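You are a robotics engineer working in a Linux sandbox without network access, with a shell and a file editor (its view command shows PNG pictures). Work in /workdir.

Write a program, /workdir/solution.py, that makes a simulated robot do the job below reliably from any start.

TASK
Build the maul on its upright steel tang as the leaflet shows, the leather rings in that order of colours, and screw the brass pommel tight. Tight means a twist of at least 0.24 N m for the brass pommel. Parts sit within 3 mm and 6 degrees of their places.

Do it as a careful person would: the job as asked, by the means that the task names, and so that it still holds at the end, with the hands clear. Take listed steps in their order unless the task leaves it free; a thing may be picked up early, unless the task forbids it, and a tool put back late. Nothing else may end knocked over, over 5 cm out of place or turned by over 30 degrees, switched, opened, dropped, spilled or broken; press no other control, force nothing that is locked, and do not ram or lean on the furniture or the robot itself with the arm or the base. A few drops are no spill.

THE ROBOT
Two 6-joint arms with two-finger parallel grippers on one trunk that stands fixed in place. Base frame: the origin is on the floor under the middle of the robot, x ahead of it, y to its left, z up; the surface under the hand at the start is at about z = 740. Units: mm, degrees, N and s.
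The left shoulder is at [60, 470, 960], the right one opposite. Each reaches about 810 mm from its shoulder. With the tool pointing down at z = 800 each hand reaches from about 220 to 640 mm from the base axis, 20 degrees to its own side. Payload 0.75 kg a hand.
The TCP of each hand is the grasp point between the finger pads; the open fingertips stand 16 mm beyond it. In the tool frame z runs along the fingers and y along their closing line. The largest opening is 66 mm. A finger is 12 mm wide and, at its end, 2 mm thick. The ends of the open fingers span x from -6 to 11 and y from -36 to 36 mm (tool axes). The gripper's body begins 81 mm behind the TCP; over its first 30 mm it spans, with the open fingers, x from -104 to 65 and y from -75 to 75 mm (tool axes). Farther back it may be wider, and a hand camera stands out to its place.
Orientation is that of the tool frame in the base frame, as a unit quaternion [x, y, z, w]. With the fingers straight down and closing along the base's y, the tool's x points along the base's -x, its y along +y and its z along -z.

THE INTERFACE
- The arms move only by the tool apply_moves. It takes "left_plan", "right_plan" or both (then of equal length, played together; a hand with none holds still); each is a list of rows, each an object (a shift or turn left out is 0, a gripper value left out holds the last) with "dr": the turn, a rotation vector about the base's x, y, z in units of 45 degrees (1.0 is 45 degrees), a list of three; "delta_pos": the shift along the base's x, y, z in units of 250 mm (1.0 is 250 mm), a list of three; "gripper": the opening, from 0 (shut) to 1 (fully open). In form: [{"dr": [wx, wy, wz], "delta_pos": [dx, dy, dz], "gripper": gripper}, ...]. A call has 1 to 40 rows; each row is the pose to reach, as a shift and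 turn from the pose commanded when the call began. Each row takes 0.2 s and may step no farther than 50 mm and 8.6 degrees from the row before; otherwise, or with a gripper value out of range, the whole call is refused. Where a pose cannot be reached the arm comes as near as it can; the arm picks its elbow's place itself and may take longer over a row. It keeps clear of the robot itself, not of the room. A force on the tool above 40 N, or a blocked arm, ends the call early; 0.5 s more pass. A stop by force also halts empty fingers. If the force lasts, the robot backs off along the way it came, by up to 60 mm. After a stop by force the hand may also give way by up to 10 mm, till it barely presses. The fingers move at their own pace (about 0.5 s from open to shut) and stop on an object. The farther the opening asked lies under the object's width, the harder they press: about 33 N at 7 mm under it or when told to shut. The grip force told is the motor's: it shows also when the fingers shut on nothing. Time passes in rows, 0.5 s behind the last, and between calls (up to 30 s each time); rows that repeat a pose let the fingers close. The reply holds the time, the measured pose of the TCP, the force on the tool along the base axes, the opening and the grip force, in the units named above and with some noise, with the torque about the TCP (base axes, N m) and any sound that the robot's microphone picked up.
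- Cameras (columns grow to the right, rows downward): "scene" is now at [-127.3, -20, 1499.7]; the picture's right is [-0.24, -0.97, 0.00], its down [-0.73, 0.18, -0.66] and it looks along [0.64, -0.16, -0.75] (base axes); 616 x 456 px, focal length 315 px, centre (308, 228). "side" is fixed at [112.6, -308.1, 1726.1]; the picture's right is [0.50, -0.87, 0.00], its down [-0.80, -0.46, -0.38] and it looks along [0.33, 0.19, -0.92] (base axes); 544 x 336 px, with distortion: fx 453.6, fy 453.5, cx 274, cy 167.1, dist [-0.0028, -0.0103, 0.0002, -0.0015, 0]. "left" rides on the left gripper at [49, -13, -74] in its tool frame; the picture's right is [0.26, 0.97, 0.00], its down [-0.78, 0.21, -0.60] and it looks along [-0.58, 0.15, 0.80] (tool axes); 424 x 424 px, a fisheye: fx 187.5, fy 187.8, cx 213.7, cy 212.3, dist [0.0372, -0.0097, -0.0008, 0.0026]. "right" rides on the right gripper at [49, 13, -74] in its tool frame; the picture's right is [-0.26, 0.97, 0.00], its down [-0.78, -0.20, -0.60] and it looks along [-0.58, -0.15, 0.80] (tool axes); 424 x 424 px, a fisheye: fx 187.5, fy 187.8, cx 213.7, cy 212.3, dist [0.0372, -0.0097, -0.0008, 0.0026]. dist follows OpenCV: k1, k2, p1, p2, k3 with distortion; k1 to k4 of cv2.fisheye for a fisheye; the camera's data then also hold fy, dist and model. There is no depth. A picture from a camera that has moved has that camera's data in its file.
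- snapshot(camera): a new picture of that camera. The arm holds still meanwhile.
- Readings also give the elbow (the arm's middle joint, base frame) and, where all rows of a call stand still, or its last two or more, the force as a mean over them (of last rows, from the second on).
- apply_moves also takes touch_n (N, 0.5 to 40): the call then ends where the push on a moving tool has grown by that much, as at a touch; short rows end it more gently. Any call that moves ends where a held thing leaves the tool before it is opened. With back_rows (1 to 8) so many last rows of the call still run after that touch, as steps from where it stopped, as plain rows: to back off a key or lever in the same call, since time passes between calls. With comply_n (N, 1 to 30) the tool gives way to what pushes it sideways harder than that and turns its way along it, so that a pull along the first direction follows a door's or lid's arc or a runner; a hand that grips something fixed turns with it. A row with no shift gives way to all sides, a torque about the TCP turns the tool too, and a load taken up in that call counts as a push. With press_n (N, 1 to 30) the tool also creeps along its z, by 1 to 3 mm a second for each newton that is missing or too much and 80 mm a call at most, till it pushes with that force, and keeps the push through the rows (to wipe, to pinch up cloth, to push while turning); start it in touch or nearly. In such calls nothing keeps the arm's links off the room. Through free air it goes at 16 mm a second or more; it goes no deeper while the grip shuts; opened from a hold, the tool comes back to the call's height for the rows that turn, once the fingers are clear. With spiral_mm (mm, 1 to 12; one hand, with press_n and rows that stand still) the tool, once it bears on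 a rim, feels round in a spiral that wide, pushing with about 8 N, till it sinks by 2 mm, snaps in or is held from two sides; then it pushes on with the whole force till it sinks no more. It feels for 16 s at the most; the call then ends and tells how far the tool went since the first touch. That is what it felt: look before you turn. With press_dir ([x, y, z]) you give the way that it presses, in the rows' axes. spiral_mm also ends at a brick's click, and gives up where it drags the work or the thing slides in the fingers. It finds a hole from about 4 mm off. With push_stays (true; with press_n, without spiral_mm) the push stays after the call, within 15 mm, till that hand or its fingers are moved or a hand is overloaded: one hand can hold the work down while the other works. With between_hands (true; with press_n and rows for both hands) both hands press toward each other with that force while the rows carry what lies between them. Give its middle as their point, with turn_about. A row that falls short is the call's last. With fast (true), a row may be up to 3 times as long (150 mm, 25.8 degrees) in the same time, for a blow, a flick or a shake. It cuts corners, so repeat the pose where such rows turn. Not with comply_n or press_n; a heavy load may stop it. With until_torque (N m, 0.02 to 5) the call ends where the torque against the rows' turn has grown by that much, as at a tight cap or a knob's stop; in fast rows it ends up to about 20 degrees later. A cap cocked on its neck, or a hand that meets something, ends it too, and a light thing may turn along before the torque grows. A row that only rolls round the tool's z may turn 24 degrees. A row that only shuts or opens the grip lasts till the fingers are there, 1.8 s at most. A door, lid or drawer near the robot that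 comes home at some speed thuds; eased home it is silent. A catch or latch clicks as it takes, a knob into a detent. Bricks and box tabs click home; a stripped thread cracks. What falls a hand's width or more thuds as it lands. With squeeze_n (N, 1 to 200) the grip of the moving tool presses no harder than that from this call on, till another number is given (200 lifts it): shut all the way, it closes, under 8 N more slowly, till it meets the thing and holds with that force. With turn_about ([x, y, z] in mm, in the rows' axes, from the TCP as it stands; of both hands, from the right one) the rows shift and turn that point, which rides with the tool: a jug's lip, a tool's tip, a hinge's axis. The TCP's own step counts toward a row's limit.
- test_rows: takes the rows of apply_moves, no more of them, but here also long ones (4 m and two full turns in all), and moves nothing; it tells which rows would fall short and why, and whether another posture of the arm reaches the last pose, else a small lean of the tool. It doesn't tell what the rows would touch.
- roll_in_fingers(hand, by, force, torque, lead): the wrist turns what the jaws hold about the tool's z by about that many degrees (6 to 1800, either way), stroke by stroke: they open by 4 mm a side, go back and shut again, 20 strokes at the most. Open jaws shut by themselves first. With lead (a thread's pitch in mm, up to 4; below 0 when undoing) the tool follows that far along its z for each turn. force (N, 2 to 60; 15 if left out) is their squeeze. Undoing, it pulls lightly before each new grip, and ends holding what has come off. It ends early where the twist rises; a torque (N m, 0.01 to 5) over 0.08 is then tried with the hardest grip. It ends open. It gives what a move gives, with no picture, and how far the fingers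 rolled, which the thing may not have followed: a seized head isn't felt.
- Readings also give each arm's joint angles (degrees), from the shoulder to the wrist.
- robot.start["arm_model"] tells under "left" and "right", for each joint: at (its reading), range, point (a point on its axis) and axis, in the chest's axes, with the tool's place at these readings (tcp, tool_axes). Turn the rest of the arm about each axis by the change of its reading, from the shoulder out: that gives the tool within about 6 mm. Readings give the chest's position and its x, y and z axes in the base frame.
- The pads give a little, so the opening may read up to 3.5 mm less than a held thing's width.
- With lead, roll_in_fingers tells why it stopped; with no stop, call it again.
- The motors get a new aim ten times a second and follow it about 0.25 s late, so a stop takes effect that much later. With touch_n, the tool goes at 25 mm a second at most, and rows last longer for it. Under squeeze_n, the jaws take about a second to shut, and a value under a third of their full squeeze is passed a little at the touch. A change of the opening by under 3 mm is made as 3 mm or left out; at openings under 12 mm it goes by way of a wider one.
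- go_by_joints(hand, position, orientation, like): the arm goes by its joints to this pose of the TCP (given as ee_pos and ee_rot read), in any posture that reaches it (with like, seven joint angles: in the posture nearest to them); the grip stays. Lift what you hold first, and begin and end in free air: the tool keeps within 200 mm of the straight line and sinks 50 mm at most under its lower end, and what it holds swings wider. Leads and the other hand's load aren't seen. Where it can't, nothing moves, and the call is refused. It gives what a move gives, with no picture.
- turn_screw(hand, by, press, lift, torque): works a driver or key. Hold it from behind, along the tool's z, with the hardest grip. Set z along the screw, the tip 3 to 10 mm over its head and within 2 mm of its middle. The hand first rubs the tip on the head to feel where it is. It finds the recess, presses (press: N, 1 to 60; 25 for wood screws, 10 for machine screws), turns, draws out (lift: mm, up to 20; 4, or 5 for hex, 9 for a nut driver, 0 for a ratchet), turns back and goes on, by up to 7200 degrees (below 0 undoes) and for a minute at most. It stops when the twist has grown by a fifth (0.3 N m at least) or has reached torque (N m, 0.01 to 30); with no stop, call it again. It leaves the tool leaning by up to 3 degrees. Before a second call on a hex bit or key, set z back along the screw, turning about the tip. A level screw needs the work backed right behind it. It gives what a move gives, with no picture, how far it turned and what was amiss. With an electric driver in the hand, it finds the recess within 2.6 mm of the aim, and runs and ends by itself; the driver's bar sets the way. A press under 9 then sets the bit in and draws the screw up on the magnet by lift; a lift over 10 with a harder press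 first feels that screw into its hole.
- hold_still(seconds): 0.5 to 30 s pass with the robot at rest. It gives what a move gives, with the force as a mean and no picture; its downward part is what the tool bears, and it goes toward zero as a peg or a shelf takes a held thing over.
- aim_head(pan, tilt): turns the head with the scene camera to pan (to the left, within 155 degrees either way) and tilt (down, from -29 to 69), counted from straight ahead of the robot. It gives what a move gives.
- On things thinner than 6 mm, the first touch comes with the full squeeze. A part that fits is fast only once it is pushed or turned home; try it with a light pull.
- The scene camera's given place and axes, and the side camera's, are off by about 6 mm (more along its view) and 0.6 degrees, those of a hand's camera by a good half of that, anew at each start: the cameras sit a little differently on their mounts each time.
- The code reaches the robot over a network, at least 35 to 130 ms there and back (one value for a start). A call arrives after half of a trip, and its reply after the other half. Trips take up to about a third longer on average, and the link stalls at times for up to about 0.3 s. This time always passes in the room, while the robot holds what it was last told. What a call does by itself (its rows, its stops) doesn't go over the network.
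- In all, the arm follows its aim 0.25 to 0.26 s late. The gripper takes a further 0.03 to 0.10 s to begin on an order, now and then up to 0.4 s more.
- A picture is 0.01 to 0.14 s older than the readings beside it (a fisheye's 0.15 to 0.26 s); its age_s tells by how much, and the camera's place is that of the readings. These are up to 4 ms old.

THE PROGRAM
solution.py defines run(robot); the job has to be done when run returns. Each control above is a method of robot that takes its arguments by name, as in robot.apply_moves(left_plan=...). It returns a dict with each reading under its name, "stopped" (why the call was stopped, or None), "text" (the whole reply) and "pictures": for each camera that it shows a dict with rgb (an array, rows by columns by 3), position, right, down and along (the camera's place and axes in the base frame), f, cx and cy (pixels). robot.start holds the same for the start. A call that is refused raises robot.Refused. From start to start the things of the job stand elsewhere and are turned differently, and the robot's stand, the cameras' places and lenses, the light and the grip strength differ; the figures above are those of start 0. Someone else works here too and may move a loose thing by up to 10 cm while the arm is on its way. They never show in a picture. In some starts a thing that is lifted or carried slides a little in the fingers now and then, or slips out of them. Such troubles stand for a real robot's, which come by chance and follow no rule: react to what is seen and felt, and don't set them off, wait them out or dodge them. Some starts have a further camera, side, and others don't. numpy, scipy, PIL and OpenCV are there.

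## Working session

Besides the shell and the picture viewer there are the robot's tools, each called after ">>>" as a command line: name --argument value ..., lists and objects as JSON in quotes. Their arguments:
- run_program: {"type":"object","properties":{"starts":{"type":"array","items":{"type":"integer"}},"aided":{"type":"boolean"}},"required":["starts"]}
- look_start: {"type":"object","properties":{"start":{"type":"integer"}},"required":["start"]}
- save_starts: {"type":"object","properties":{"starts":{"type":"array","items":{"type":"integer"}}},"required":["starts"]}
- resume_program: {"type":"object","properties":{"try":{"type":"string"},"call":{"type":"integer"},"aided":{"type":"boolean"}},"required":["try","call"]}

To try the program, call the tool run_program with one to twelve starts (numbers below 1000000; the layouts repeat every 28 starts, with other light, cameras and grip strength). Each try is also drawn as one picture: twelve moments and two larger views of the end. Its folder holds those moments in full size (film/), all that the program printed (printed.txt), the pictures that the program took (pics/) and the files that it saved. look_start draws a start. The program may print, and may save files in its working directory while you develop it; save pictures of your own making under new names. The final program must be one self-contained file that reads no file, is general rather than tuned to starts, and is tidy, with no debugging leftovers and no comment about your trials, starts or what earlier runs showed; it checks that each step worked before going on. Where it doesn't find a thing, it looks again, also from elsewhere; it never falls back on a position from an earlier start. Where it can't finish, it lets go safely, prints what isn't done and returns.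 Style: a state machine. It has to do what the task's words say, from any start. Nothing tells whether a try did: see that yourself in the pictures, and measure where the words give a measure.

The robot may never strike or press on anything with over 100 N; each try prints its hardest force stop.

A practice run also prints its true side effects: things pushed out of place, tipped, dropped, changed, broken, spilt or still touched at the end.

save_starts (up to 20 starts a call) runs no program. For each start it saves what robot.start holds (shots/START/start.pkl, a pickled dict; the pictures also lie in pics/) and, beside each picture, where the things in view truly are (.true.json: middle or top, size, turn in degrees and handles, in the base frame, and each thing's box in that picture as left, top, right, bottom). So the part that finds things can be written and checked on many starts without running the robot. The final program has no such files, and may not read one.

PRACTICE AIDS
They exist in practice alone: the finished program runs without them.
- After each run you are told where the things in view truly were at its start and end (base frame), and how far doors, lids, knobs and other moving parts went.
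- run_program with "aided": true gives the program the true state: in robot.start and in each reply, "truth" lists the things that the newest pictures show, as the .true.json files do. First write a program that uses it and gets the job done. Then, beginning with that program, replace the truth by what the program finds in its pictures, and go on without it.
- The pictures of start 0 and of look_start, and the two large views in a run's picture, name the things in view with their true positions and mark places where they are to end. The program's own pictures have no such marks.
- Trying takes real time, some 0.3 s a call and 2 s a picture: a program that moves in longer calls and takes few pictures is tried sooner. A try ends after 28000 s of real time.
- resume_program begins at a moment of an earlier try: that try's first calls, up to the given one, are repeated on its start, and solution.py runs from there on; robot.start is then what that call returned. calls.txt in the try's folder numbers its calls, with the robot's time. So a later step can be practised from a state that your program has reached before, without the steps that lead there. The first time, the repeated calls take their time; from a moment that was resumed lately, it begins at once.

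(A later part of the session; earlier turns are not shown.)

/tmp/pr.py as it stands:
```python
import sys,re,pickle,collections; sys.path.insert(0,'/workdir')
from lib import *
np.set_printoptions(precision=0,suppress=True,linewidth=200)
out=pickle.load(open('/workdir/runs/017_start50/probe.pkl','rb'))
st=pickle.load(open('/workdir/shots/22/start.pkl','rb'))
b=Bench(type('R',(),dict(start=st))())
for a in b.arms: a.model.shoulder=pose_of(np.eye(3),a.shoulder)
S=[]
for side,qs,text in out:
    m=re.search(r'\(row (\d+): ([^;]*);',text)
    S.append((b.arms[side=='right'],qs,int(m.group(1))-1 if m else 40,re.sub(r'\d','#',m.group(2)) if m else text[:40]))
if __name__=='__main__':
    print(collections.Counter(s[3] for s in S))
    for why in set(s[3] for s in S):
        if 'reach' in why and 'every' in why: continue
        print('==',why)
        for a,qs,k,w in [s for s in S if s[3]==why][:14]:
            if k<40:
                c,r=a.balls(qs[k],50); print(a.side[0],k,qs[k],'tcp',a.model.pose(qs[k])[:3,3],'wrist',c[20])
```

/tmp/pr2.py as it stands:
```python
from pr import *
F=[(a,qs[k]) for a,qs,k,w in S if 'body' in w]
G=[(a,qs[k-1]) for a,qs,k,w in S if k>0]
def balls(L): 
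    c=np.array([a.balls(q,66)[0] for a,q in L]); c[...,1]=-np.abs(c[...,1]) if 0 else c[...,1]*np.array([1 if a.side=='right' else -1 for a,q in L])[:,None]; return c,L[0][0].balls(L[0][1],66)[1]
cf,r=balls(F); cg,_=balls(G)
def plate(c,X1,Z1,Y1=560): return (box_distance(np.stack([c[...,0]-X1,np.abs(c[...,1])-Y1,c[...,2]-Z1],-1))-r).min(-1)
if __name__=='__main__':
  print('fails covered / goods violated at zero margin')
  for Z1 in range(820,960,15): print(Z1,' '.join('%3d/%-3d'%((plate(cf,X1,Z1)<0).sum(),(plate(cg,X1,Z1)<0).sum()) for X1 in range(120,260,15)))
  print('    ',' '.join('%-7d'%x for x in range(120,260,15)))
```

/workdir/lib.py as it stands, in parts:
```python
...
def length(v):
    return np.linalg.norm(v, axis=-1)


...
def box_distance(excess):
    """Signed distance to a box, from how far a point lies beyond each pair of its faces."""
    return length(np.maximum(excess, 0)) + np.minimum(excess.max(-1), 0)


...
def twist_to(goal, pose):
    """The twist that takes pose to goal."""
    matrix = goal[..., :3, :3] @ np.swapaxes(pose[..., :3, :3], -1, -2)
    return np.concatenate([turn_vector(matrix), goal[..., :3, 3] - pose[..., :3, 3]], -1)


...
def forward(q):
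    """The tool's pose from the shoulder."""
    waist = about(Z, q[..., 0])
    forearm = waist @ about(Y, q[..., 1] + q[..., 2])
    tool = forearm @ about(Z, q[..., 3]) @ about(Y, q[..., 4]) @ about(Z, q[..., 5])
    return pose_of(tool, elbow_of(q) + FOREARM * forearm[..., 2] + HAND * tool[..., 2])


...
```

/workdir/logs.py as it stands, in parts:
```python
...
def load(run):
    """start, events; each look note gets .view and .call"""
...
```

```bash
cd /tmp; export OMP_NUM_THREADS=1 OPENBLAS_NUM_THREADS=1; cat > /tmp/pr3.py <<'E'
from pr2 import *
P=[(a,qs[k-1]) for a,qs,k,w in S if 'body' in w]; cp,_=balls(P)
qf=np.array([q*a.mirror**0 for a,q in F])
for X1,Z1 in ((180,825),):
    df,dp=plate(cf,X1,Z1),plate(cp,X1,Z1)
    d=box_distance(np.stack([cf[...,0]-X1,np.abs(cf[...,1])-560,cf[...,2]-Z1],-1))-r
    base=(box_distance(np.stack([length(cf[...,:2]-[60,-470])-60,cf[...,2]-1000],-1))-r).min(-1)
    mast=(length(cf[...,:2]-[-180,0])-r).min(-1)
    for i in np.argsort(df)[::2]:
        j=d[i].argmin(); print('%4d %4d ball %2d'%(df[i],dp[i],j),cf[i,j],'base %d mast %d'%(base[i],mast[i]),qf[i])
E
python pr3.py
```

```text
 -36  -22 ball  0 [ 149. -460.  712.] base 24 mast 539 [  8.  37. 140. -13.  50.  22.]
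 -19   -4 ball  9 [ 182. -111.  825.] base 194 mast 357 [-60.  37.  99.  -7.  76. -10.]
 -16   -9 ball  9 [ 184. -476.  814.] base 43 mast 572 [-23.  15. 152.  49.  44.   1.]
 -14   -6 ball  9 [ 187. -418.  796.] base 55 mast 510 [-13.  33. 145.  58.  61. -10.]
 -14   -1 ball 15 [ 189. -226.  835.] base 89 mast 330 [ 47.  20. 152. 128.  80.   3.]
 -13    2 ball  6 [175. -34. 815.] base 193 mast 304 [ 75.  45.  70.  -9.  83. 154.]
 -12    8 ball  8 [181.  44. 827.] base 194 mast 211 [ 88.  39.  92. -77.  32. 136.]
 -11    7 ball 19 [184.   1. 853.] base 195 mast 285 [ 79.  55.  81. -67.  77. -45.]
 -10    0 ball 15 [172. -86. 843.] base 188 mast 334 [ 69.  27. 113. -24.  52. -47.]
  -9    9 ball  9 [191. -23. 829.] base 193 mast 302 [-72.  46.  73.  -5.  60.  84.]
  -7    4 ball 17 [146.  23. 838.] base 194 mast 251 [ 83.  38.  93. -71.  32. 100.]
  -7    6 ball  5 [ 178. -188.  793.] base 193 mast 378 [ 45.  45.  98.  38. 102. -62.]
  -6    0 ball  7 [ 184. -540.  827.] base 41 mast 498 [-29.  -9. 155.   2.  33.  76.]
  -6    3 ball  5 [179. -79. 817.] base 194 mast 361 [  44.   54.   95.   65.  105. -126.]
  -5    3 ball  9 [ 184. -198.  840.] base 180 mast 328 [ 44.  31. 119.  57.  94. -56.]
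  -5    4 ball  9 [ 193. -339.  833.] base 103 mast 439 [ 35.   9. 144.  38.  35.  30.]
  -5    3 ball  1 [ 180. -296.  828.] base 106 mast 369 [ -68.    1.  141.   23.   42. -115.]
  -5    1 ball  6 [ 183. -391.  819.] base 52 mast 456 [ 34.  -9. 154.   7.  38.  47.]
  -4    4 ball  4 [ 184. -268.  840.] base 148 mast 352 [ 66.  14. 133. -33.  41. -35.]
  -4    6 ball  9 [ 160. -167.  841.] base 155 mast 273 [ 71.  33. 103.  -0. 104. -97.]
  -4   14 ball 15 [188.  11. 847.] base 194 mast 295 [ 78.  41.  84. -54.  65. -60.]
  -3    6 ball 20 [ 125. -189.  864.] base 160 mast 316 [  77.   38.  131. -104.   96.   29.]
  -3   18 ball 15 [205.  67. 821.] base 195 mast 311 [-75.  56.  59.  31.  91.  44.]
  -2    6 ball  4 [ 199. -460.  812.] base 51 mast 505 [ 20.   5. 160. -69.  32.  27.]
  -1    9 ball  0 [ 184. -166.  800.] base 191 mast 378 [ 55.  27. 110.  13.  69.  15.]
   0    4 ball  9 [ 200. -473.  806.] base 52 mast 569 [-17.  10. 156.  32.  14.  75.]
   0   13 ball  5 [182. -54. 830.] base 185 mast 360 [ 48.  32. 116.  90.  63.  -4.]
   0    7 ball 15 [ 113. -209.  853.] base 113 mast 307 [ 84.   9. 144. -73.  53. -20.]
   0    2 ball  0 [ 181. -566.  800.] base 88 mast 644 [ -8.  50. 118. -26.  90. -56.]
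   0   11 ball  3 [ 180. -195.  841.] base 192 mast 306 [ -76.   28.  109.   30.   73. -147.]
   0   12 ball  4 [ 202. -131.  825.] base 196 mast 296 [ 69.  31. 103.  -6.  45. -85.]
   1    8 ball 15 [153. -65. 854.] base 194 mast 209 [ 69.  53.  75.  69. 104. 105.]
   1    6 ball  1 [ 184. -569.  797.] base 89 mast 610 [-32.  15. 138. -17.  58. -13.]
   2    8 ball  2 [ 193. -400.  823.] base 53 mast 449 [ 34.  -4. 152. -11.  34. -70.]
   2    9 ball  0 [ 154. -313.  833.] base 92 mast 393 [ 48.  -3. 143.   7.  49. -63.]
   2    8 ball  5 [ 186. -521.  831.] base 28 mast 459 [-31. -18. 156.   7.  42.  86.]
   3   11 ball  6 [ 185. -344.  835.] base 85 mast 354 [ 70.   9. 139. -32.  61. 137.]
   5   13 ball  5 [-61. -52. 836.] base 193 mast 71 [103.  17. 111.  26.  37. -11.]
   6   26 ball  2 [189.  -2. 840.] base 193 mast 260 [ 82.  45.  68. -31.  78. -21.]
   6   11 ball  5 [ 176. -316.  837.] base 113 mast 407 [ 45.   2. 136.  16.  59.  25.]
   7   14 ball  0 [ 111. -227.  838.] base 67 mast 332 [ 45.   5. 143.  50.  66. 100.]
   7   14 ball  0 [ 178. -246.  838.] base 99 mast 290 [ 83.  -6. 148. -55.  34. -24.]
   7   13 ball  0 [ 169. -240.  838.] base 189 mast 342 [ 70.  26. 108. -15.  86. -16.]
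   7   12 ball  0 [ 171. -255.  838.] base 176 mast 375 [-50.  27. 112. -23.  85. -21.]
   8   13 ball  5 [ 177. -421.  839.] base 28 mast 480 [ -8. -15. 153. -17.  51. 123.]
   9   17 ball  0 [143. -77. 840.] base 198 mast 280 [ 68.  22. 104.  22.  52. -87.]
   9   20 ball 10 [ 81. -43. 862.] base 184 mast 161 [  72.   39.  117.  104.   96. -107.]
   9   15 ball  0 [ 143. -300.  840.] base 65 mast 420 [  26.   -3.  151.   48.   52. -133.]
  10   14 ball  0 [ 165. -319.  841.] base 103 mast 292 [ 82.  13. 133. -32.  79.  29.]
  10   19 ball  0 [ 176. -122.  841.] base 199 mast 322 [ 71.  21. 103.  -6.  63. -32.]
  11   17 ball  0 [ 142. -348.  842.] base 77 mast 432 [ 43.  14. 132.  -0.  81.   6.]
  12   16 ball 15 [ 102. -236.  865.] base 102 mast 250 [ 55.  14. 148. 104.  75.  47.]
  14   18 ball  5 [ 165. -451.  845.] base 41 mast 540 [ 13.  20. 134.  -1.  77.  81.]
  16   22 ball  7 [ 203. -472.  840.] base 42 mast 523 [-32.  -4. 154.  40.  50.  24.]
  19   25 ball  5 [ -53. -137.  850.] base 174 mast 95 [111.   6. 124.   7.  46. -34.]
  19   22 ball  4 [ 122. -259.  866.] base 70 mast 267 [110.  15. 149. -63.  86.  93.]
  21   20 ball 15 [ 162. -517.  875.] base 24 mast 520 [-26.  26. 143.  32. 109.  56.]
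  24   31 ball 15 [ 227. -340.  850.] base 33 mast 460 [  5.  36. 141.  43. 117. -31.]
  25   28 ball  9 [   6. -296.  872.] base 48 mast 250 [ 90.  15. 135.  22.  99. -89.]
  27   33 ball  5 [ 201. -333.  850.] base 27 mast 482 [  -0.    1.  150.   38.   70. -143.]
  28   35 ball 15 [ 205. -610.  818.] base 52 mast 606 [ -20.   22.  161. -122.   80.  -11.]
  28   39 ball  5 [ 184. -569.  858.] base 49 mast 550 [-23.   4. 136.  -4.  82. -45.]
  38   43 ball  5 [ 171. -483.  869.] base 31 mast 489 [ 15. -10. 147. -19.  70. 141.]
  40   50 ball  0 [-240.   82.  871.] base 193 mast 3 [107.  45.  66.  51.  44. -97.]
  43   50 ball  4 [ 212. -440.  881.] base 37 mast 526 [ 16.  14. 136. -16. 100.  59.]
  58   62 ball  5 [ 165. -470.  889.] base 24 mast 470 [ -9. -25. 149.  13.  72.  20.]
  65   66 ball 13 [  87. -274.  919.] base 48 mast 244 [112.  18. 144. -47. 114. 103.]
  66   73 ball  5 [-144.  -89.  897.] base 194 mast 9 [101.  39.  74.  47.  98.   3.]
  69   73 ball  0 [ 156. -438.  900.] base 16 mast 488 [ 28. -31. 150. -12.  72. -32.]
  83   87 ball  5 [ 143. -474.  914.] base -7 mast 478 [ 17. -40. 151.   2.  81.   7.]
  90   91 ball  0 [ 188. -458.  921.] base -17 mast 448 [ 49. -21. 147. -20.  94. 123.]
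 112  118 ball  9 [ 236. -450.  946.] base 4 mast 465 [  44.  -10.  148.  -47.  101. -104.]
 120  124 ball 16 [ -18. -130.  966.] base 180 mast 122 [  82.   21.  118.   88.  107. -122.]
 127  135 ball 15 [-80.  49. 980.] base 196 mast -4 [94. 31. 92. 95. 90.  6.]
 136  139 ball  0 [ 101. -513.  967.] base -6 mast 380 [-22. -43. 144. -14. 107.  45.]
 162  163 ball  0 [ 117. -460.  993.] base -8 mast 384 [ 85. -45. 144. -24. 107. -34.]
 174  179 ball 20 [  -7. -298. 1041.] base 80 mast 220 [111. -14. 152. 141. 104.  96.]
 255  254 ball  5 [-182. -100. 1086.] base 219 mast 21 [111.   0.  89.  27.  62.  91.]
 287  294 ball 26 [ -24. -248. 1152.] base 194 mast 15 [ 111.   40.   32. -128.  107.  140.]
 329  335 ball 26 [  40. -274. 1194.] base 197 mast 2 [ 96.  29.  42.  98.  70. 136.]
 364  363 ball  0 [-182.  -80. 1195.] base 207 mast 20 [112.  13.  48.  15.  92. -47.]
 368  363 ball  4 [  69.  -82. 1215.] base 217 mast 121 [110.   3.  81. -78. 112.  48.]
 370  371 ball 26 [ 110. -596. 1234.] base 206 mast 169 [112. -38. 105.  18.  32.  75.]
 374  376 ball 26 [  38. -348. 1239.] base 207 mast 63 [100.  13.  40.  45.  24.  21.]
 388  388 ball 26 [  92. -552. 1253.] base 214 mast 165 [111. -28.  89. -26.  29. 115.]
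 394  395 ball 26 [  38. -410. 1259.] base 219 mast -2 [110.   1.  83. 122.  19. -60.]
 394  395 ball 26 [  64. -409. 1260.] base 219 mast 155 [  86.    0.   56.   55.   32. -117.]
 398  398 ball 26 [  46. -435. 1264.] base 223 mast 306 [ 112.   -4.   32. -154.  107.  -49.]
 400  400 ball 26 [  65. -456. 1266.] base 225 mast 223 [ 70.  -9.  52. 110.  75. -61.]
 400  400 ball 26 [  61. -462. 1266.] base 225 mast 142 [ 80. -10.  82.  60.  78. -94.]
```

```bash
cd /workdir; export OMP_NUM_THREADS=1 OPENBLAS_NUM_THREADS=1; cat > /tmp/out.py <<'E'
import sys,glob; sys.path.insert(0,'/workdir')
from logs import *
for d in sorted(glob.glob('/workdir/runs/%s_*'%sys.argv[1])):
    st,ev=load(d.split('/')[-1]); c=0
    for t,n,k in ev:
        if t=='state': state=k['name']
        if t=='follow':
            g=twist_to(forward(k['goal']),forward(k['q']))
            if (length(g[3:])>15 or length(g[:3])>2.5) and c<5: c+=1; print(d[-7:],n,state,k['side'],k['free'],g,k['goal'])
E
python /tmp/out.py 015; python /tmp/out.py 014 | grep 48
```

```text
start29 44 pick right True [ 1.1 -1.4 -0.3  3.5  0.9 18.7] [ 42.5  48.9  72.8 -84.2  25.5 100.9]
start29 45 thread right True [ -2.    2.4  -1.4  -1.9  -4.2 -18.9] [ 15.8   6.2 107.1  70.8  33.7 -87.3]
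start29 244 approach right True [ 2.9  0.  -0.2 -2.3  2.6 -5.6] [  1.3  34.1  96.  -24.3  76.1 145.4]
start29 369 run_down right False [ 0.5  2.6 -0.6  0.2  2.  -1.9] [27.2 33.7 59.5  0.8 86.3 60.8]
start29 448 finish right True [ 0.9  2.1 -2.   0.5  0.1  0.5] [-10.  -27.  110.9   0.   86.2   0. ]
start42 160 lower right False [ -0.6   1.6  -0.2  -6.1  -3.4 -13.6] [ 47.2  25.7 101.1 -41.4  27.   65. ]
start49 347 recover right False [ -1.5   2.3  -0.3  -4.7  -1.7 -22.2] [28.3 31.3 69.1 -2.6 46.1  5.9]
start50 245 approach right True [ 1.4 -0.9  1.9 -6.6  2.5 -7.8] [ 59.5  10.4 144.8 -80.9  30.7 -51.4]
start50 247 pick right True [  3.7  -1.5   3.7  -5.    2.4 -36.1] [  58.1   17.   146.5 -100.5   28.6  -32. ]
start50 249 pick right True [  6.5  -3.3   4.3   0.4   9.  -41. ] [  58.    19.3  146.2 -103.8   28.8  -28.2]
start50 250 pick right True [  9.3  -5.6   4.8   9.5  20.9 -41. ] [  58.    20.6  146.1 -105.9   29.1  -25.8]
start50 251 pick right True [ 11.8  -7.9   5.1  18.9  34.2 -36.7] [  58.    20.6  146.1 -105.9   29.1  -25.8]
start44 137 approach left True [-0.4 -3.1 -0.1  1.  -4.6 -6.4] [-54.9  48.6  60.9  -2.   72.6 122.6]
start44 176 thread left True [-0.9 -0.7 -0.3 -1.  -1.9 17. ] [-41.8  42.3  48.    0.9  50.5  -4.2]
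start48 207 lower left False [  1.7   1.9  -0.1  -3.1   2.8 -20.2] [-45.5  52.1  53.3  -4.4  14.6   6.7]
start48 208 lower left False [  2.9   3.    0.2  -4.9   4.3 -32.5] [-45.5  53.1  53.9  -4.5  13.    6.8]
start50 191 thread left True [   3.4   34.5   15.9  101.6   48.8 -100.8] [ 10.  -27.  110.9   0.   86.2   0. ]
start53 486 tighten right False [ -1.6   0.8   0.3  -4.8  -7.3 -12.6] [ 33.2  39.1  67.6  53.7  51.1 -77.8]
```

```bash
cd /workdir; ls; wc -l src/*.py; cat src/a_geom.py src/b_arm.py
```

```text
__pycache__
build.sh
cam0.py
fake.py
lib.py
lib0.py
logs.py
mont.py
pics
replay.py
runs
shots
solution.py
src
start0
v
vis0.py
   188 src/a_geom.py
   329 src/b_arm.py
   268 src/c_view.py
   365 src/d_parts.py
    89 src/dev.py
   260 src/e_bench.py
   420 src/f_job.py
     4 src/x0.py
    53 src/x1.py
   124 src/x2.py
    30 src/x3.py
    40 src/x4.py
    21 src/x5.py
  2191 total
"""Builds the maul on its tang in the leaflet's order and screws the pommel tight.

Places are given in the board's frame: the origin lies on the floor under the tang, x runs along
the mat's short side away from the robot, z is up. Units are mm, degrees, N and N m. A pose is a
4 x 4 matrix; a twist is a turn (rotation vector) followed by a shift, both along the board's axes.
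"""
from copy import copy
from dataclasses import dataclass, replace
from itertools import chain

import cv2
import numpy as np
from scipy.linalg import block_diag
from scipy.spatial.transform import Rotation

X, Y, Z = np.eye(3)

TABLE_Z, MAT_Z, BLOCK_Z, SEAT_Z, TANG_TOP = 740.0, 752.0, 761.0, 764.0, 953.0
MAT_LOW, MAT_HIGH = np.array([-190.0, -370.0]), np.array([120.0, 370.0])
GRID_PITCH = 50
GRID_X, GRID_Y = range(-130, 100, GRID_PITCH), range(-330, 350, GRID_PITCH)
BLOCK_HALF, TANG_RADIUS, THREAD_RADIUS, THREAD_LENGTH = 45.0, 5.0, 4.0, 16.0


@dataclass(frozen=True)
class Kind:
    """A turned part; unless it is a plain cylinder, its profile lists (radius, place along the axis)."""
    name: str
    colour: str
    radius: float
    height: float
    profile: tuple = ()


HEAD = Kind("head", "white", 27.0, 70.0, ((25, -35), (27.2, -32.8), (27.2, 32.8), (25, 35)))
COLLAR = Kind("collar", "brass", 21.5, 10.0)
POMMEL = Kind("pommel", "brass", 17.5, 22.0, ((16.1, -11), (17.5, -6), (17.5, 2), (15.4, 7.5), (7, 10)))
RINGS = {colour: Kind(colour + " ring", colour, 15.8, 12.0)
         for colour in ("black", "brown", "red", "white", "blue", "green")}
HOLE_RADIUS = 5.45


@dataclass(eq=False)
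class Part:
    kind: Kind
    centre: np.ndarray
    axis: np.ndarray
    support: float = 1.0

    @property
    def bottom(self):
        return self.centre[2] - self.kind.height / 2

    @property
    def threaded(self):
        return length(self.centre[:2]) < 8 and self.centre[2] < TANG_TOP

    def among(self, parts, within=15.0):
        """The nearest part of this kind in a list, if one is that near."""
        near = [part for part in parts if part.kind is self.kind and length(part.centre - self.centre) < within]
        return min(near, key=lambda part: length(part.centre - self.centre), default=None)

    def moved(self, pose):
        return Part(self.kind, carry(pose, self.centre), pose[:3, :3] @ self.axis, self.support)

    def circle(self, radius, along, count):
        spoke = unit(np.cross(self.axis, [0.3, 0.9, 0.1]))
        return (self.centre + along * self.axis
                + radius * about(self.axis, np.arange(count) * 360 / count) @ spoke)

    def surface(self, count=48):
        """Points whose hull is the part."""
        kind = self.kind
        profile = kind.profile or [(kind.radius, end * kind.height / 2) for end in (-1, 1)]
        return np.concatenate([self.circle(radius, along, count) for radius, along in profile])

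    def distance(self, points):
        along = (points - self.centre) @ self.axis
        sideways = length(points - self.centre - along[..., None] * self.axis)
        return box_distance(np.stack([sideways - self.kind.radius,
                                      np.abs(along) - self.kind.height / 2], -1))


TANG = Part(Kind("tang", "steel", TANG_RADIUS, TANG_TOP - MAT_Z), (TANG_TOP + MAT_Z) / 2 * Z, Z)
BLOCK = Part(Kind("block", "wood", BLOCK_HALF, SEAT_Z - MAT_Z), (SEAT_Z + MAT_Z) / 2 * Z, Z)


class Trouble(Exception):
    """A step did not work out."""


# ---------------------------------------------------------------- geometry

def length(v):
    return np.linalg.norm(v, axis=-1)


def unit(v):
    v = np.asarray(v, float)
    return v / np.maximum(length(v), 1e-9)[..., None]


def angle_between(a, b):
    return np.degrees(np.arccos(np.clip(np.sum(unit(a) * unit(b), -1), -1, 1)))


def box_distance(excess):
    """Signed distance to a box, from how far a point lies beyond each pair of its faces."""
    return length(np.maximum(excess, 0)) + np.minimum(excess.max(-1), 0)


def heading(angle):
    a = np.radians(angle)
    return np.stack([np.cos(a), np.sin(a), 0 * a], -1)


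def grid(*axes):
    return np.stack(np.meshgrid(*axes, indexing="ij"), -1).reshape(-1, len(axes)).astype(float)


def turn(vector):
    """Rotation matrices from rotation vectors."""
    vector = np.array(vector, float)
    matrices = Rotation.from_rotvec(vector.reshape(-1, 3), degrees=True).as_matrix()
    return matrices.reshape(vector.shape[:-1] + (3, 3))


def turn_vector(matrix):
    vectors = Rotation.from_matrix(np.array(matrix).reshape(-1, 3, 3)).as_rotvec(degrees=True)
    return vectors.reshape(matrix.shape[:-2] + (3,))


def about(axis, angle):
    return turn(np.multiply.outer(angle, axis))


def rotate(matrix, vector):
    return (matrix @ np.asarray(vector, float)[..., None])[..., 0]


def pose_of(matrix, place):
    pose = np.zeros(np.broadcast_shapes(np.shape(matrix)[:-2], np.shape(place)[:-1]) + (4, 4))
    pose[..., :3, :3], pose[..., :3, 3], pose[..., 3, 3] = matrix, place, 1
    return pose


def carry(pose, points):
    return rotate(pose[..., :3, :3], points) + pose[..., :3, 3]


def inverse(pose):
    back = np.swapaxes(pose[..., :3, :3], -1, -2)
    return pose_of(back, -rotate(back, pose[..., :3, 3]))


def twisted(pose, twist):
    twist = np.asarray(twist, float)
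    return pose_of(turn(twist[..., :3]) @ pose[..., :3, :3], pose[..., :3, 3] + twist[..., 3:])


def shifted(pose, shift):
    return pose_of(pose[..., :3, :3], pose[..., :3, 3] + shift)


def twist_to(goal, pose):
    """The twist that takes pose to goal."""
    matrix = goal[..., :3, :3] @ np.swapaxes(pose[..., :3, :3], -1, -2)
    return np.concatenate([turn_vector(matrix), goal[..., :3, 3] - pose[..., :3, 3]], -1)


def attitude(yaw, tilt):
    """Fingers closing level and leaning by tilt from straight down toward yaw, camera below."""
    return about(Z, yaw) @ about(Y, 180 - np.asarray(tilt, float))


def yaw_of(pose, near=0.0):
    """The yaw of a tool's attitude, within half a turn of near."""
    yaw = np.degrees(np.arctan2(-pose[0, 1], pose[1, 1]))
    return near + (yaw - near + 180) % 360 - 180


def slopes(function, x, step=0.01):
    """Value and Jacobian of a function that takes a stack of arguments."""
    values = function(x + np.vstack([np.zeros(len(x)), step * np.eye(len(x))]))
    return values[0], np.moveaxis(values[1:] - values[0], 0, -1) / step



# ---------------------------------------------------------------- kinematics

UPPER_ARM, FOREARM, HAND = np.array([60.0, 0.0, 300.0]), 300.0, 199.8
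JOINT_LOW = np.array([-120.0, -95.0, 24.0, -165.0, 12.0, -165.0])
JOINT_HIGH = np.array([120.0, 68.0, 168.0, 165.0, 120.0, 165.0])
LEAST_REACH, FULL_OPENING = 100.0, 66.0


def forward(q):
    """The tool's pose from the shoulder."""
    waist = about(Z, q[..., 0])
    forearm = waist @ about(Y, q[..., 1] + q[..., 2])
    tool = forearm @ about(Z, q[..., 3]) @ about(Y, q[..., 4]) @ about(Z, q[..., 5])
    return pose_of(tool, elbow_of(q) + FOREARM * forearm[..., 2] + HAND * tool[..., 2])


def elbow_of(q):
    return about(Z, q[..., 0]) @ about(Y, q[..., 1]) @ UPPER_ARM


def backward(pose):
    """Joint angles with the elbow up and the wrist bent down; out of reach, a straight arm."""
    wrist = pose[..., :3, 3] - HAND * pose[..., :3, 2]
    span, upper = length(wrist), length(UPPER_ARM)
    waist = np.degrees(np.arctan2(wrist[..., 1], wrist[..., 0]))
    lean = angle_between(wrist, Z)

    def corner(near, far):
        cosine = (near ** 2 + span ** 2 - far ** 2) / (2 * near * span)
        return np.degrees(np.arccos(np.clip(cosine, -1, 1)))

    shoulder = lean - corner(upper, FOREARM) - angle_between(UPPER_ARM, Z)
    forearm = lean + corner(FOREARM, upper)
    rest = about(Y, -forearm) @ about(Z, -waist) @ pose[..., :3, :3]
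    return np.stack([waist, shoulder, forearm - shoulder,
                     np.degrees(np.arctan2(rest[..., 1, 2], rest[..., 0, 2])),
                     np.degrees(np.arccos(np.clip(rest[..., 2, 2], -1, 1))),
                     np.degrees(np.arctan2(rest[..., 2, 1], -rest[..., 2, 0]))], -1)


def joint_room(q):
    """How far the nearest joint is from the end of its usable range, or the wrist from over the shoulder."""
    reach = (about(Y, q[..., 1]) @ UPPER_ARM)[..., 0] + FOREARM * np.sin(np.radians(q[..., 1] + q[..., 2]))
    return np.minimum(np.minimum(q - JOINT_LOW, JOINT_HIGH - q).min(-1), (reach - LEAST_REACH) / 5)


def weight_on_joints(q):
    """The share of its greatest gravity load that each joint bears."""
    forearm = about(Y, q[..., 1] + q[..., 2])
    wrist = forearm @ about(Z, q[..., 3])
    hand = (wrist @ about(Y, q[..., 4]))[..., 2]
    upper = about(Y, q[..., 1]) @ unit(UPPER_ARM)
    moment = np.cross(Z, hand)
    none = 0 * hand[..., 0]
    return np.stack([none, (upper + 0.7 * forearm[..., 2] + 0.15 * hand)[..., 0] / 1.85,
                     (forearm[..., 2] + 0.25 * hand)[..., 0] / 1.25,
                     np.sum(moment * forearm[..., 2], -1), np.sum(moment * wrist[..., 1], -1),
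                     none], -1)


def in_rows(path):
    """The postures of a path after its first, with more put in where it steps too far for one row."""
    moves = twist_to(forward(path[1:]), forward(path[:-1]))
    counts = np.maximum(length(moves[:, 3:]) / 46, length(moves[:, :3]) / 8.2).astype(int) + 1
    return np.vstack([np.linspace(a, b, count + 1)[1:] for a, b, count in zip(path, path[1:], counts)])


class ArmModel:
    """Where the hand truly is for given joint angles, learnt from what its camera sees.

    The unknowns are joint offsets, joint sag, a twist of the shoulder and a twist of the hand.
    """

    SPREAD = np.array([3.0, 3, 3, 4, 4, 4] + [1.0] * 6
                      + [0.7, 0.7, 1.2, 12, 12, 5] + [0.5, 0.5, 0.5, 1, 1, 1])
    UNEXPLAINED = np.diag(np.square([0.2, 0.2, 0.2, 0.8, 0.8, 0.8]))

    def __init__(self, shoulder):
        self.shoulder = shoulder
        self.errors = np.zeros(len(self.SPREAD))
        self.covariance = np.diag(self.SPREAD ** 2)
        self.sightings = []

    def pose(self, q, errors=None):
        e = self.errors if errors is None else errors
        bent = q + e[..., :6] + e[..., 6:12] * weight_on_joints(q)
        return (twisted(self.shoulder, e[..., 12:18]) @ forward(bent)
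                @ twisted(np.eye(4), e[..., 18:]))

    def joints(self, pose):
        e = self.errors
        bent = backward(inverse(twisted(self.shoulder, e[12:18])) @ pose
                        @ inverse(twisted(np.eye(4), e[18:])))
        q = bent - e[:6]
        for _ in range(2):
            q = bent - e[:6] - e[6:12] * weight_on_joints(q)
        return q

    def doubt(self, q):
        """Covariance of the twist between the modelled and the true pose."""
        pose = self.pose(q)
        _, jacobian = slopes(lambda e: twist_to(self.pose(q, e), pose), self.errors)
        return jacobian @ self.covariance @ jacobian.T + self.UNEXPLAINED

    def learn(self, q, pose, information):
        noise = np.linalg.inv(information + 1e-4 * np.eye(6)) + self.UNEXPLAINED
        self.sightings.append((q, pose, np.linalg.inv(np.linalg.cholesky(noise))))
        qs, poses, whiteners = map(np.array, zip(*self.sightings))
        for _ in range(2):
            misfit, jacobian = slopes(
                lambda e: rotate(whiteners, twist_to(self.pose(qs, e[:, None]), poses)), self.errors)
            weight = np.repeat(1 / (1 + np.sum(misfit ** 2, 1) / 25), 6)
            jacobian = jacobian.reshape(-1, len(self.errors))
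            self.covariance = np.linalg.inv(
                jacobian.T @ (weight[:, None] * jacobian) + np.diag(self.SPREAD ** -2))
            self.errors = self.errors - self.covariance @ (
                jacobian.T @ (weight * misfit.ravel()) + self.errors / self.SPREAD ** 2)


# ---------------------------------------------------------------- moving an arm

FINGER_BALLS = np.array([[3, 1, 11, 5.5], [3, 3, 2, 8], [3, 7, -12, 11], [3, 13, -30, 15],
                         [3, 24, -50, 21]], float)
BODY_BALLS = np.array([[0, -52, -88, 28], [0, -18, -88, 30], [0, 18, -88, 30], [0, 52, -88, 28],
                       [-48, 0, -96, 29], [-82, 0, -96, 28], [50, -10, -80, 21], [50, 10, -80, 21],
                       [0, 0, -125, 45], [0, 0, -165, 40], [0, 0, -200, 42]], float)
FINGERS = 2 * len(FINGER_BALLS)


class Stiction:
    """How far ahead of its place each joint has to be aimed to move one way or the other."""

    DROOP = np.array([0, -1.1, -0.3, 0, -0.2, 0])
    SLACK = np.array([0.2, 0.3, 0.2, 0.13, 0.14, 0.13])
    SLACK_BY_LOAD = np.array([0, 0.6, 0.35, 0, 0.05, 0])

    def __init__(self):
        self.extra = np.zeros((6, 2))
        self.covariance = np.tile(np.diag([0.2, 0.06]) ** 2, (6, 1, 1))

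    def band(self, q):
        """The middle and the half width of the lead within which the joints stick."""
        load = weight_on_joints(q)
        slack = self.SLACK + self.SLACK_BY_LOAD * np.abs(load) + self.extra[:, 1]
        return self.DROOP * load + self.extra[:, 0], np.maximum(slack, 0.03)

    def learn(self, q, lead, side, moved):
        """Takes in the lead at which joints that were pushed to one side have come to rest."""
        drift = np.outer(np.minimum(np.abs(moved).max() / 20 + 0.15, 1) * self.SLACK, [1.0, 0.25])
        self.covariance += drift[:, None] ** 2 * np.eye(2)
        middle, slack = self.band(q)
        surprise = np.clip(lead - middle - side * slack, -1.5, 1.5)
        for j in np.flatnonzero((np.abs(side) == 1) & ((moved * side > 0.04) | (surprise * side > 0))):
            row = np.array([1, side[j]])
            gain = self.covariance[j] @ row / (row @ self.covariance[j] @ row + 0.04 ** 2)
            self.extra[j] += gain * surprise[j]
            self.covariance[j] -= np.outer(gain, row @ self.covariance[j])


class Arm:
    """One arm. Its joints stick, so each is aimed ahead of its goal by the slack it has shown."""

    def __init__(self, robot, side):
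        self.robot, self.side = robot, side
        self.mirror = np.array([-1, 1, 1, -1, 1, -1]) if side == "left" else np.ones(6)
        start = robot.start
        self.shoulder = np.add(start["chest position"], start["arm_model"][side]["point"][1])
        self.model = ArmModel(pose_of(np.eye(3), self.shoulder))
        self.correction = np.zeros(6)
        self.gripped = self.held = None
        self.rest = backward(pose_of(attitude(0, 10), [250, 0, 130])) - [10 * self.mirror[0], 0, 0, 0, 0, 0]
        self.read(start)
        self.aim, self.aim_known = self.q.copy(), True
        self.stiction = Stiction()
        eye = View(start["pictures"][side]).pose
        self.mount = inverse(shifted(self.reading, self.shoulder)) @ eye
        self.mount_known = False

    def read(self, reply):
        self.reading = pose_of(Rotation.from_quat(reply[self.side + "_ee_rot"]).as_matrix(),
                               reply[self.side + "_ee_pos"] - self.shoulder)
        self.q = backward(self.reading)
        self.opening = reply[self.side + "_width"]
        self.torque = np.array(reply[self.side + "_wrist_torque"])

    @property
    def pose(self):
        return twisted(self.model.pose(self.q), self.correction)

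    @property
    def base(self):
        return self.model.shoulder[:3, 3]

    @property
    def bearing(self):
        """The yaw from the shoulder toward the tang."""
        return np.degrees(np.arctan2(-self.base[1], -self.base[0]))

    @property
    def load(self):
        """The held part in the board's frame."""
        return self.held.moved(self.pose)

    def joints(self, pose):
        return self.model.joints(twisted(pose, -self.correction))

    def place_camera(self, views):
        """Corrects the camera's place on the hand by the fingertips, which stand still in all pictures."""
        still = copy(views[0])
        still.rgb = np.median([view.rgb for view in views], 0).astype(np.float32)
        mount = fit_mount(still, self.mount, self.opening)
        if mount is not None:
            change = self.mount @ inverse(mount)
            self.model.sightings = [(q, pose @ change, trust) for q, pose, trust in self.model.sightings]
            self.mount, self.mount_known = mount, True

    def balls(self, q, opening=None):
        """Centres and radii of balls that cover the fingers, the hand and the forearm.

        Without an opening, they are those of the hand as it is, with what it holds.
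        """
        half = (self.opening if opening is None else opening) / 2
        finger = FINGER_BALLS + [0, half, 0, 0]
        balls = np.vstack([finger, finger * [1, -1, 1, 1], BODY_BALLS])
        if self.held and opening is None:
            kind = self.held.kind
            balls = np.vstack([balls, np.r_[self.held.centre, np.hypot(kind.radius, kind.height / 2)]])
        pose = self.model.pose(q)[..., None, :, :]
        wrist = carry(pose, -HAND * Z)
        elbow = carry(self.model.shoulder, elbow_of(q))[..., None, :]
        forearm = wrist + (elbow - wrist) * np.linspace(0.15, 1, 6)[:, None]
        return (np.concatenate([carry(pose, balls[:, :3]), forearm], -2),
                np.r_[balls[:, 3], np.full(6, 40.0)])

    def send(self, aims, opening=None, **options):
        """Plays joint aims, one to a row; False if a stop that the options ask for ended them early."""
        aims = in_rows(np.vstack([self.aim, aims]))
        for first in range(0, len(aims), 40):
            chunk = aims[first:first + 40]
            rows = [{"dr": (twist[:3] / 45).tolist(), "delta_pos": (twist[3:] / 250).tolist()}
                    for twist in twist_to(forward(chunk), forward(self.aim))]
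            if opening is not None:
                rows[0]["gripper"] = min(opening / FULL_OPENING, 1.0)
            reply = self.robot.apply_moves(**{self.side + "_plan": rows}, **options)
            self.read(reply)
            self.aim = chunk[-1].copy()
            lag = twist_to(forward(self.aim), self.reading)
            if reply["stopped"] or length(lag[3:]) > 80 or length(lag[:3]) > 12:
                self.aim, self.aim_known = self.q.copy(), False
                if options and reply["stopped"]:
                    return False
                raise Trouble("the %s arm did not arrive: %s" % (self.side, reply["stopped"] or "it fell short"))
        return True

    def jump(self, q):
        """Goes by the joints, which also makes sure of the posture and of what the arm is aimed at."""
        pose = shifted(forward(q), self.shoulder)
        self.read(self.robot.go_by_joints(
            hand=self.side, position=pose[:3, 3].tolist(),
            orientation=Rotation.from_matrix(pose[:3, :3]).as_quat().tolist(),
            like=np.insert(q * self.mirror, 2, 0).tolist()))
        self.aim, self.aim_known = q.copy(), True

    def follow(self, path, step=30.0, free=True, **options):
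        """Takes the joints along a path, the tool going about step mm a row; free: it touches nothing."""
        if free and not self.aim_known:
            self.jump(self.q + self.stiction.band(self.q)[0])
        path = np.vstack([self.q, path])
        moves = twist_to(forward(path[1:]), forward(path[:-1]))
        cost = np.maximum.reduce([length(moves[:, 3:]), 5.5 * length(moves[:, :3]),
                                  3 * np.abs(np.diff(path, axis=0)).max(1)])
        along = np.r_[0, np.cumsum(cost + 1e-6)]
        phase = np.linspace(0, 1, int(np.ceil(1.3 * along[-1] / step)) + 1)
        at = along[-1] * (phase - 0.3 * np.sin(2 * np.pi * phase) / (2 * np.pi))
        path = np.stack([np.interp(at, along, joint) for joint in path.T], 1)
        middle, slack = self.stiction.band(path)
        side = np.clip((self.aim - self.q - middle[0]) / slack[0], -1, 1)
        aims = []
        for k, move in enumerate(np.diff(path, axis=0), 1):
            side = np.clip(side + move / 0.025, -1, 1)
            aims.append(path[k] + middle[k] + side * slack[k])
        done = self.send(np.array(aims + aims[-1:]), **options)
        self.check_hold()
        if done and free:
            self.stiction.learn(self.q, self.aim - self.q, side, self.q - path[0])
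        return done

    def line_to(self, goal):
        twist = twist_to(goal, self.pose)
        count = int(max(length(twist[3:]) / 8, length(twist[:3]) / 2)) + 1
        return self.joints(twisted(self.pose, np.outer(np.arange(1, count + 1) / count, twist)))

    def glide(self, goal, step=12.0, **options):
        """Moves the tool in a straight line."""
        path = self.line_to(goal)
        if joint_room(path).min() < -5 or np.abs(np.diff(path, axis=0, prepend=[self.q])).max() > 30:
            raise Trouble("the %s arm cannot go there in a line" % self.side)
        return self.follow(path, step, **options)

    def settle(self, goal, level, height, tries):
        """Corrects until the tool is that near the goal, sideways and in height."""
        for _ in range(tries):
            twist = twist_to(goal, self.pose)
            if length(twist[3:5]) < level and abs(twist[5]) < height and length(twist[:3]) < 1.5:
                break
            self.glide(goal)

    def withdraw(self):
        """Draws the fingers back along themselves or, failing that, up past the tang's tip."""
        for way in (-60 * self.pose[:3, 2], max(TANG_TOP + 35 - self.pose[2, 3], 45) * Z, 30 * Z):
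            if joint_room(self.line_to(shifted(self.pose, way))).min() > -5:
                self.glide(shifted(self.pose, way), 18, free=False)
                break

    def grip(self, opening):
        self.send(np.tile(self.aim, (3, 1)), opening)

    def release(self, opening):
        self.held = None
        self.grip(opening)

    def holds(self):
        return -5.5 < self.opening - 2 * self.held.kind.radius < 3

    def check_hold(self):
        if self.held and not self.holds():
            raise Trouble("the %s is not in the fingers" % self.held.kind.name)
```

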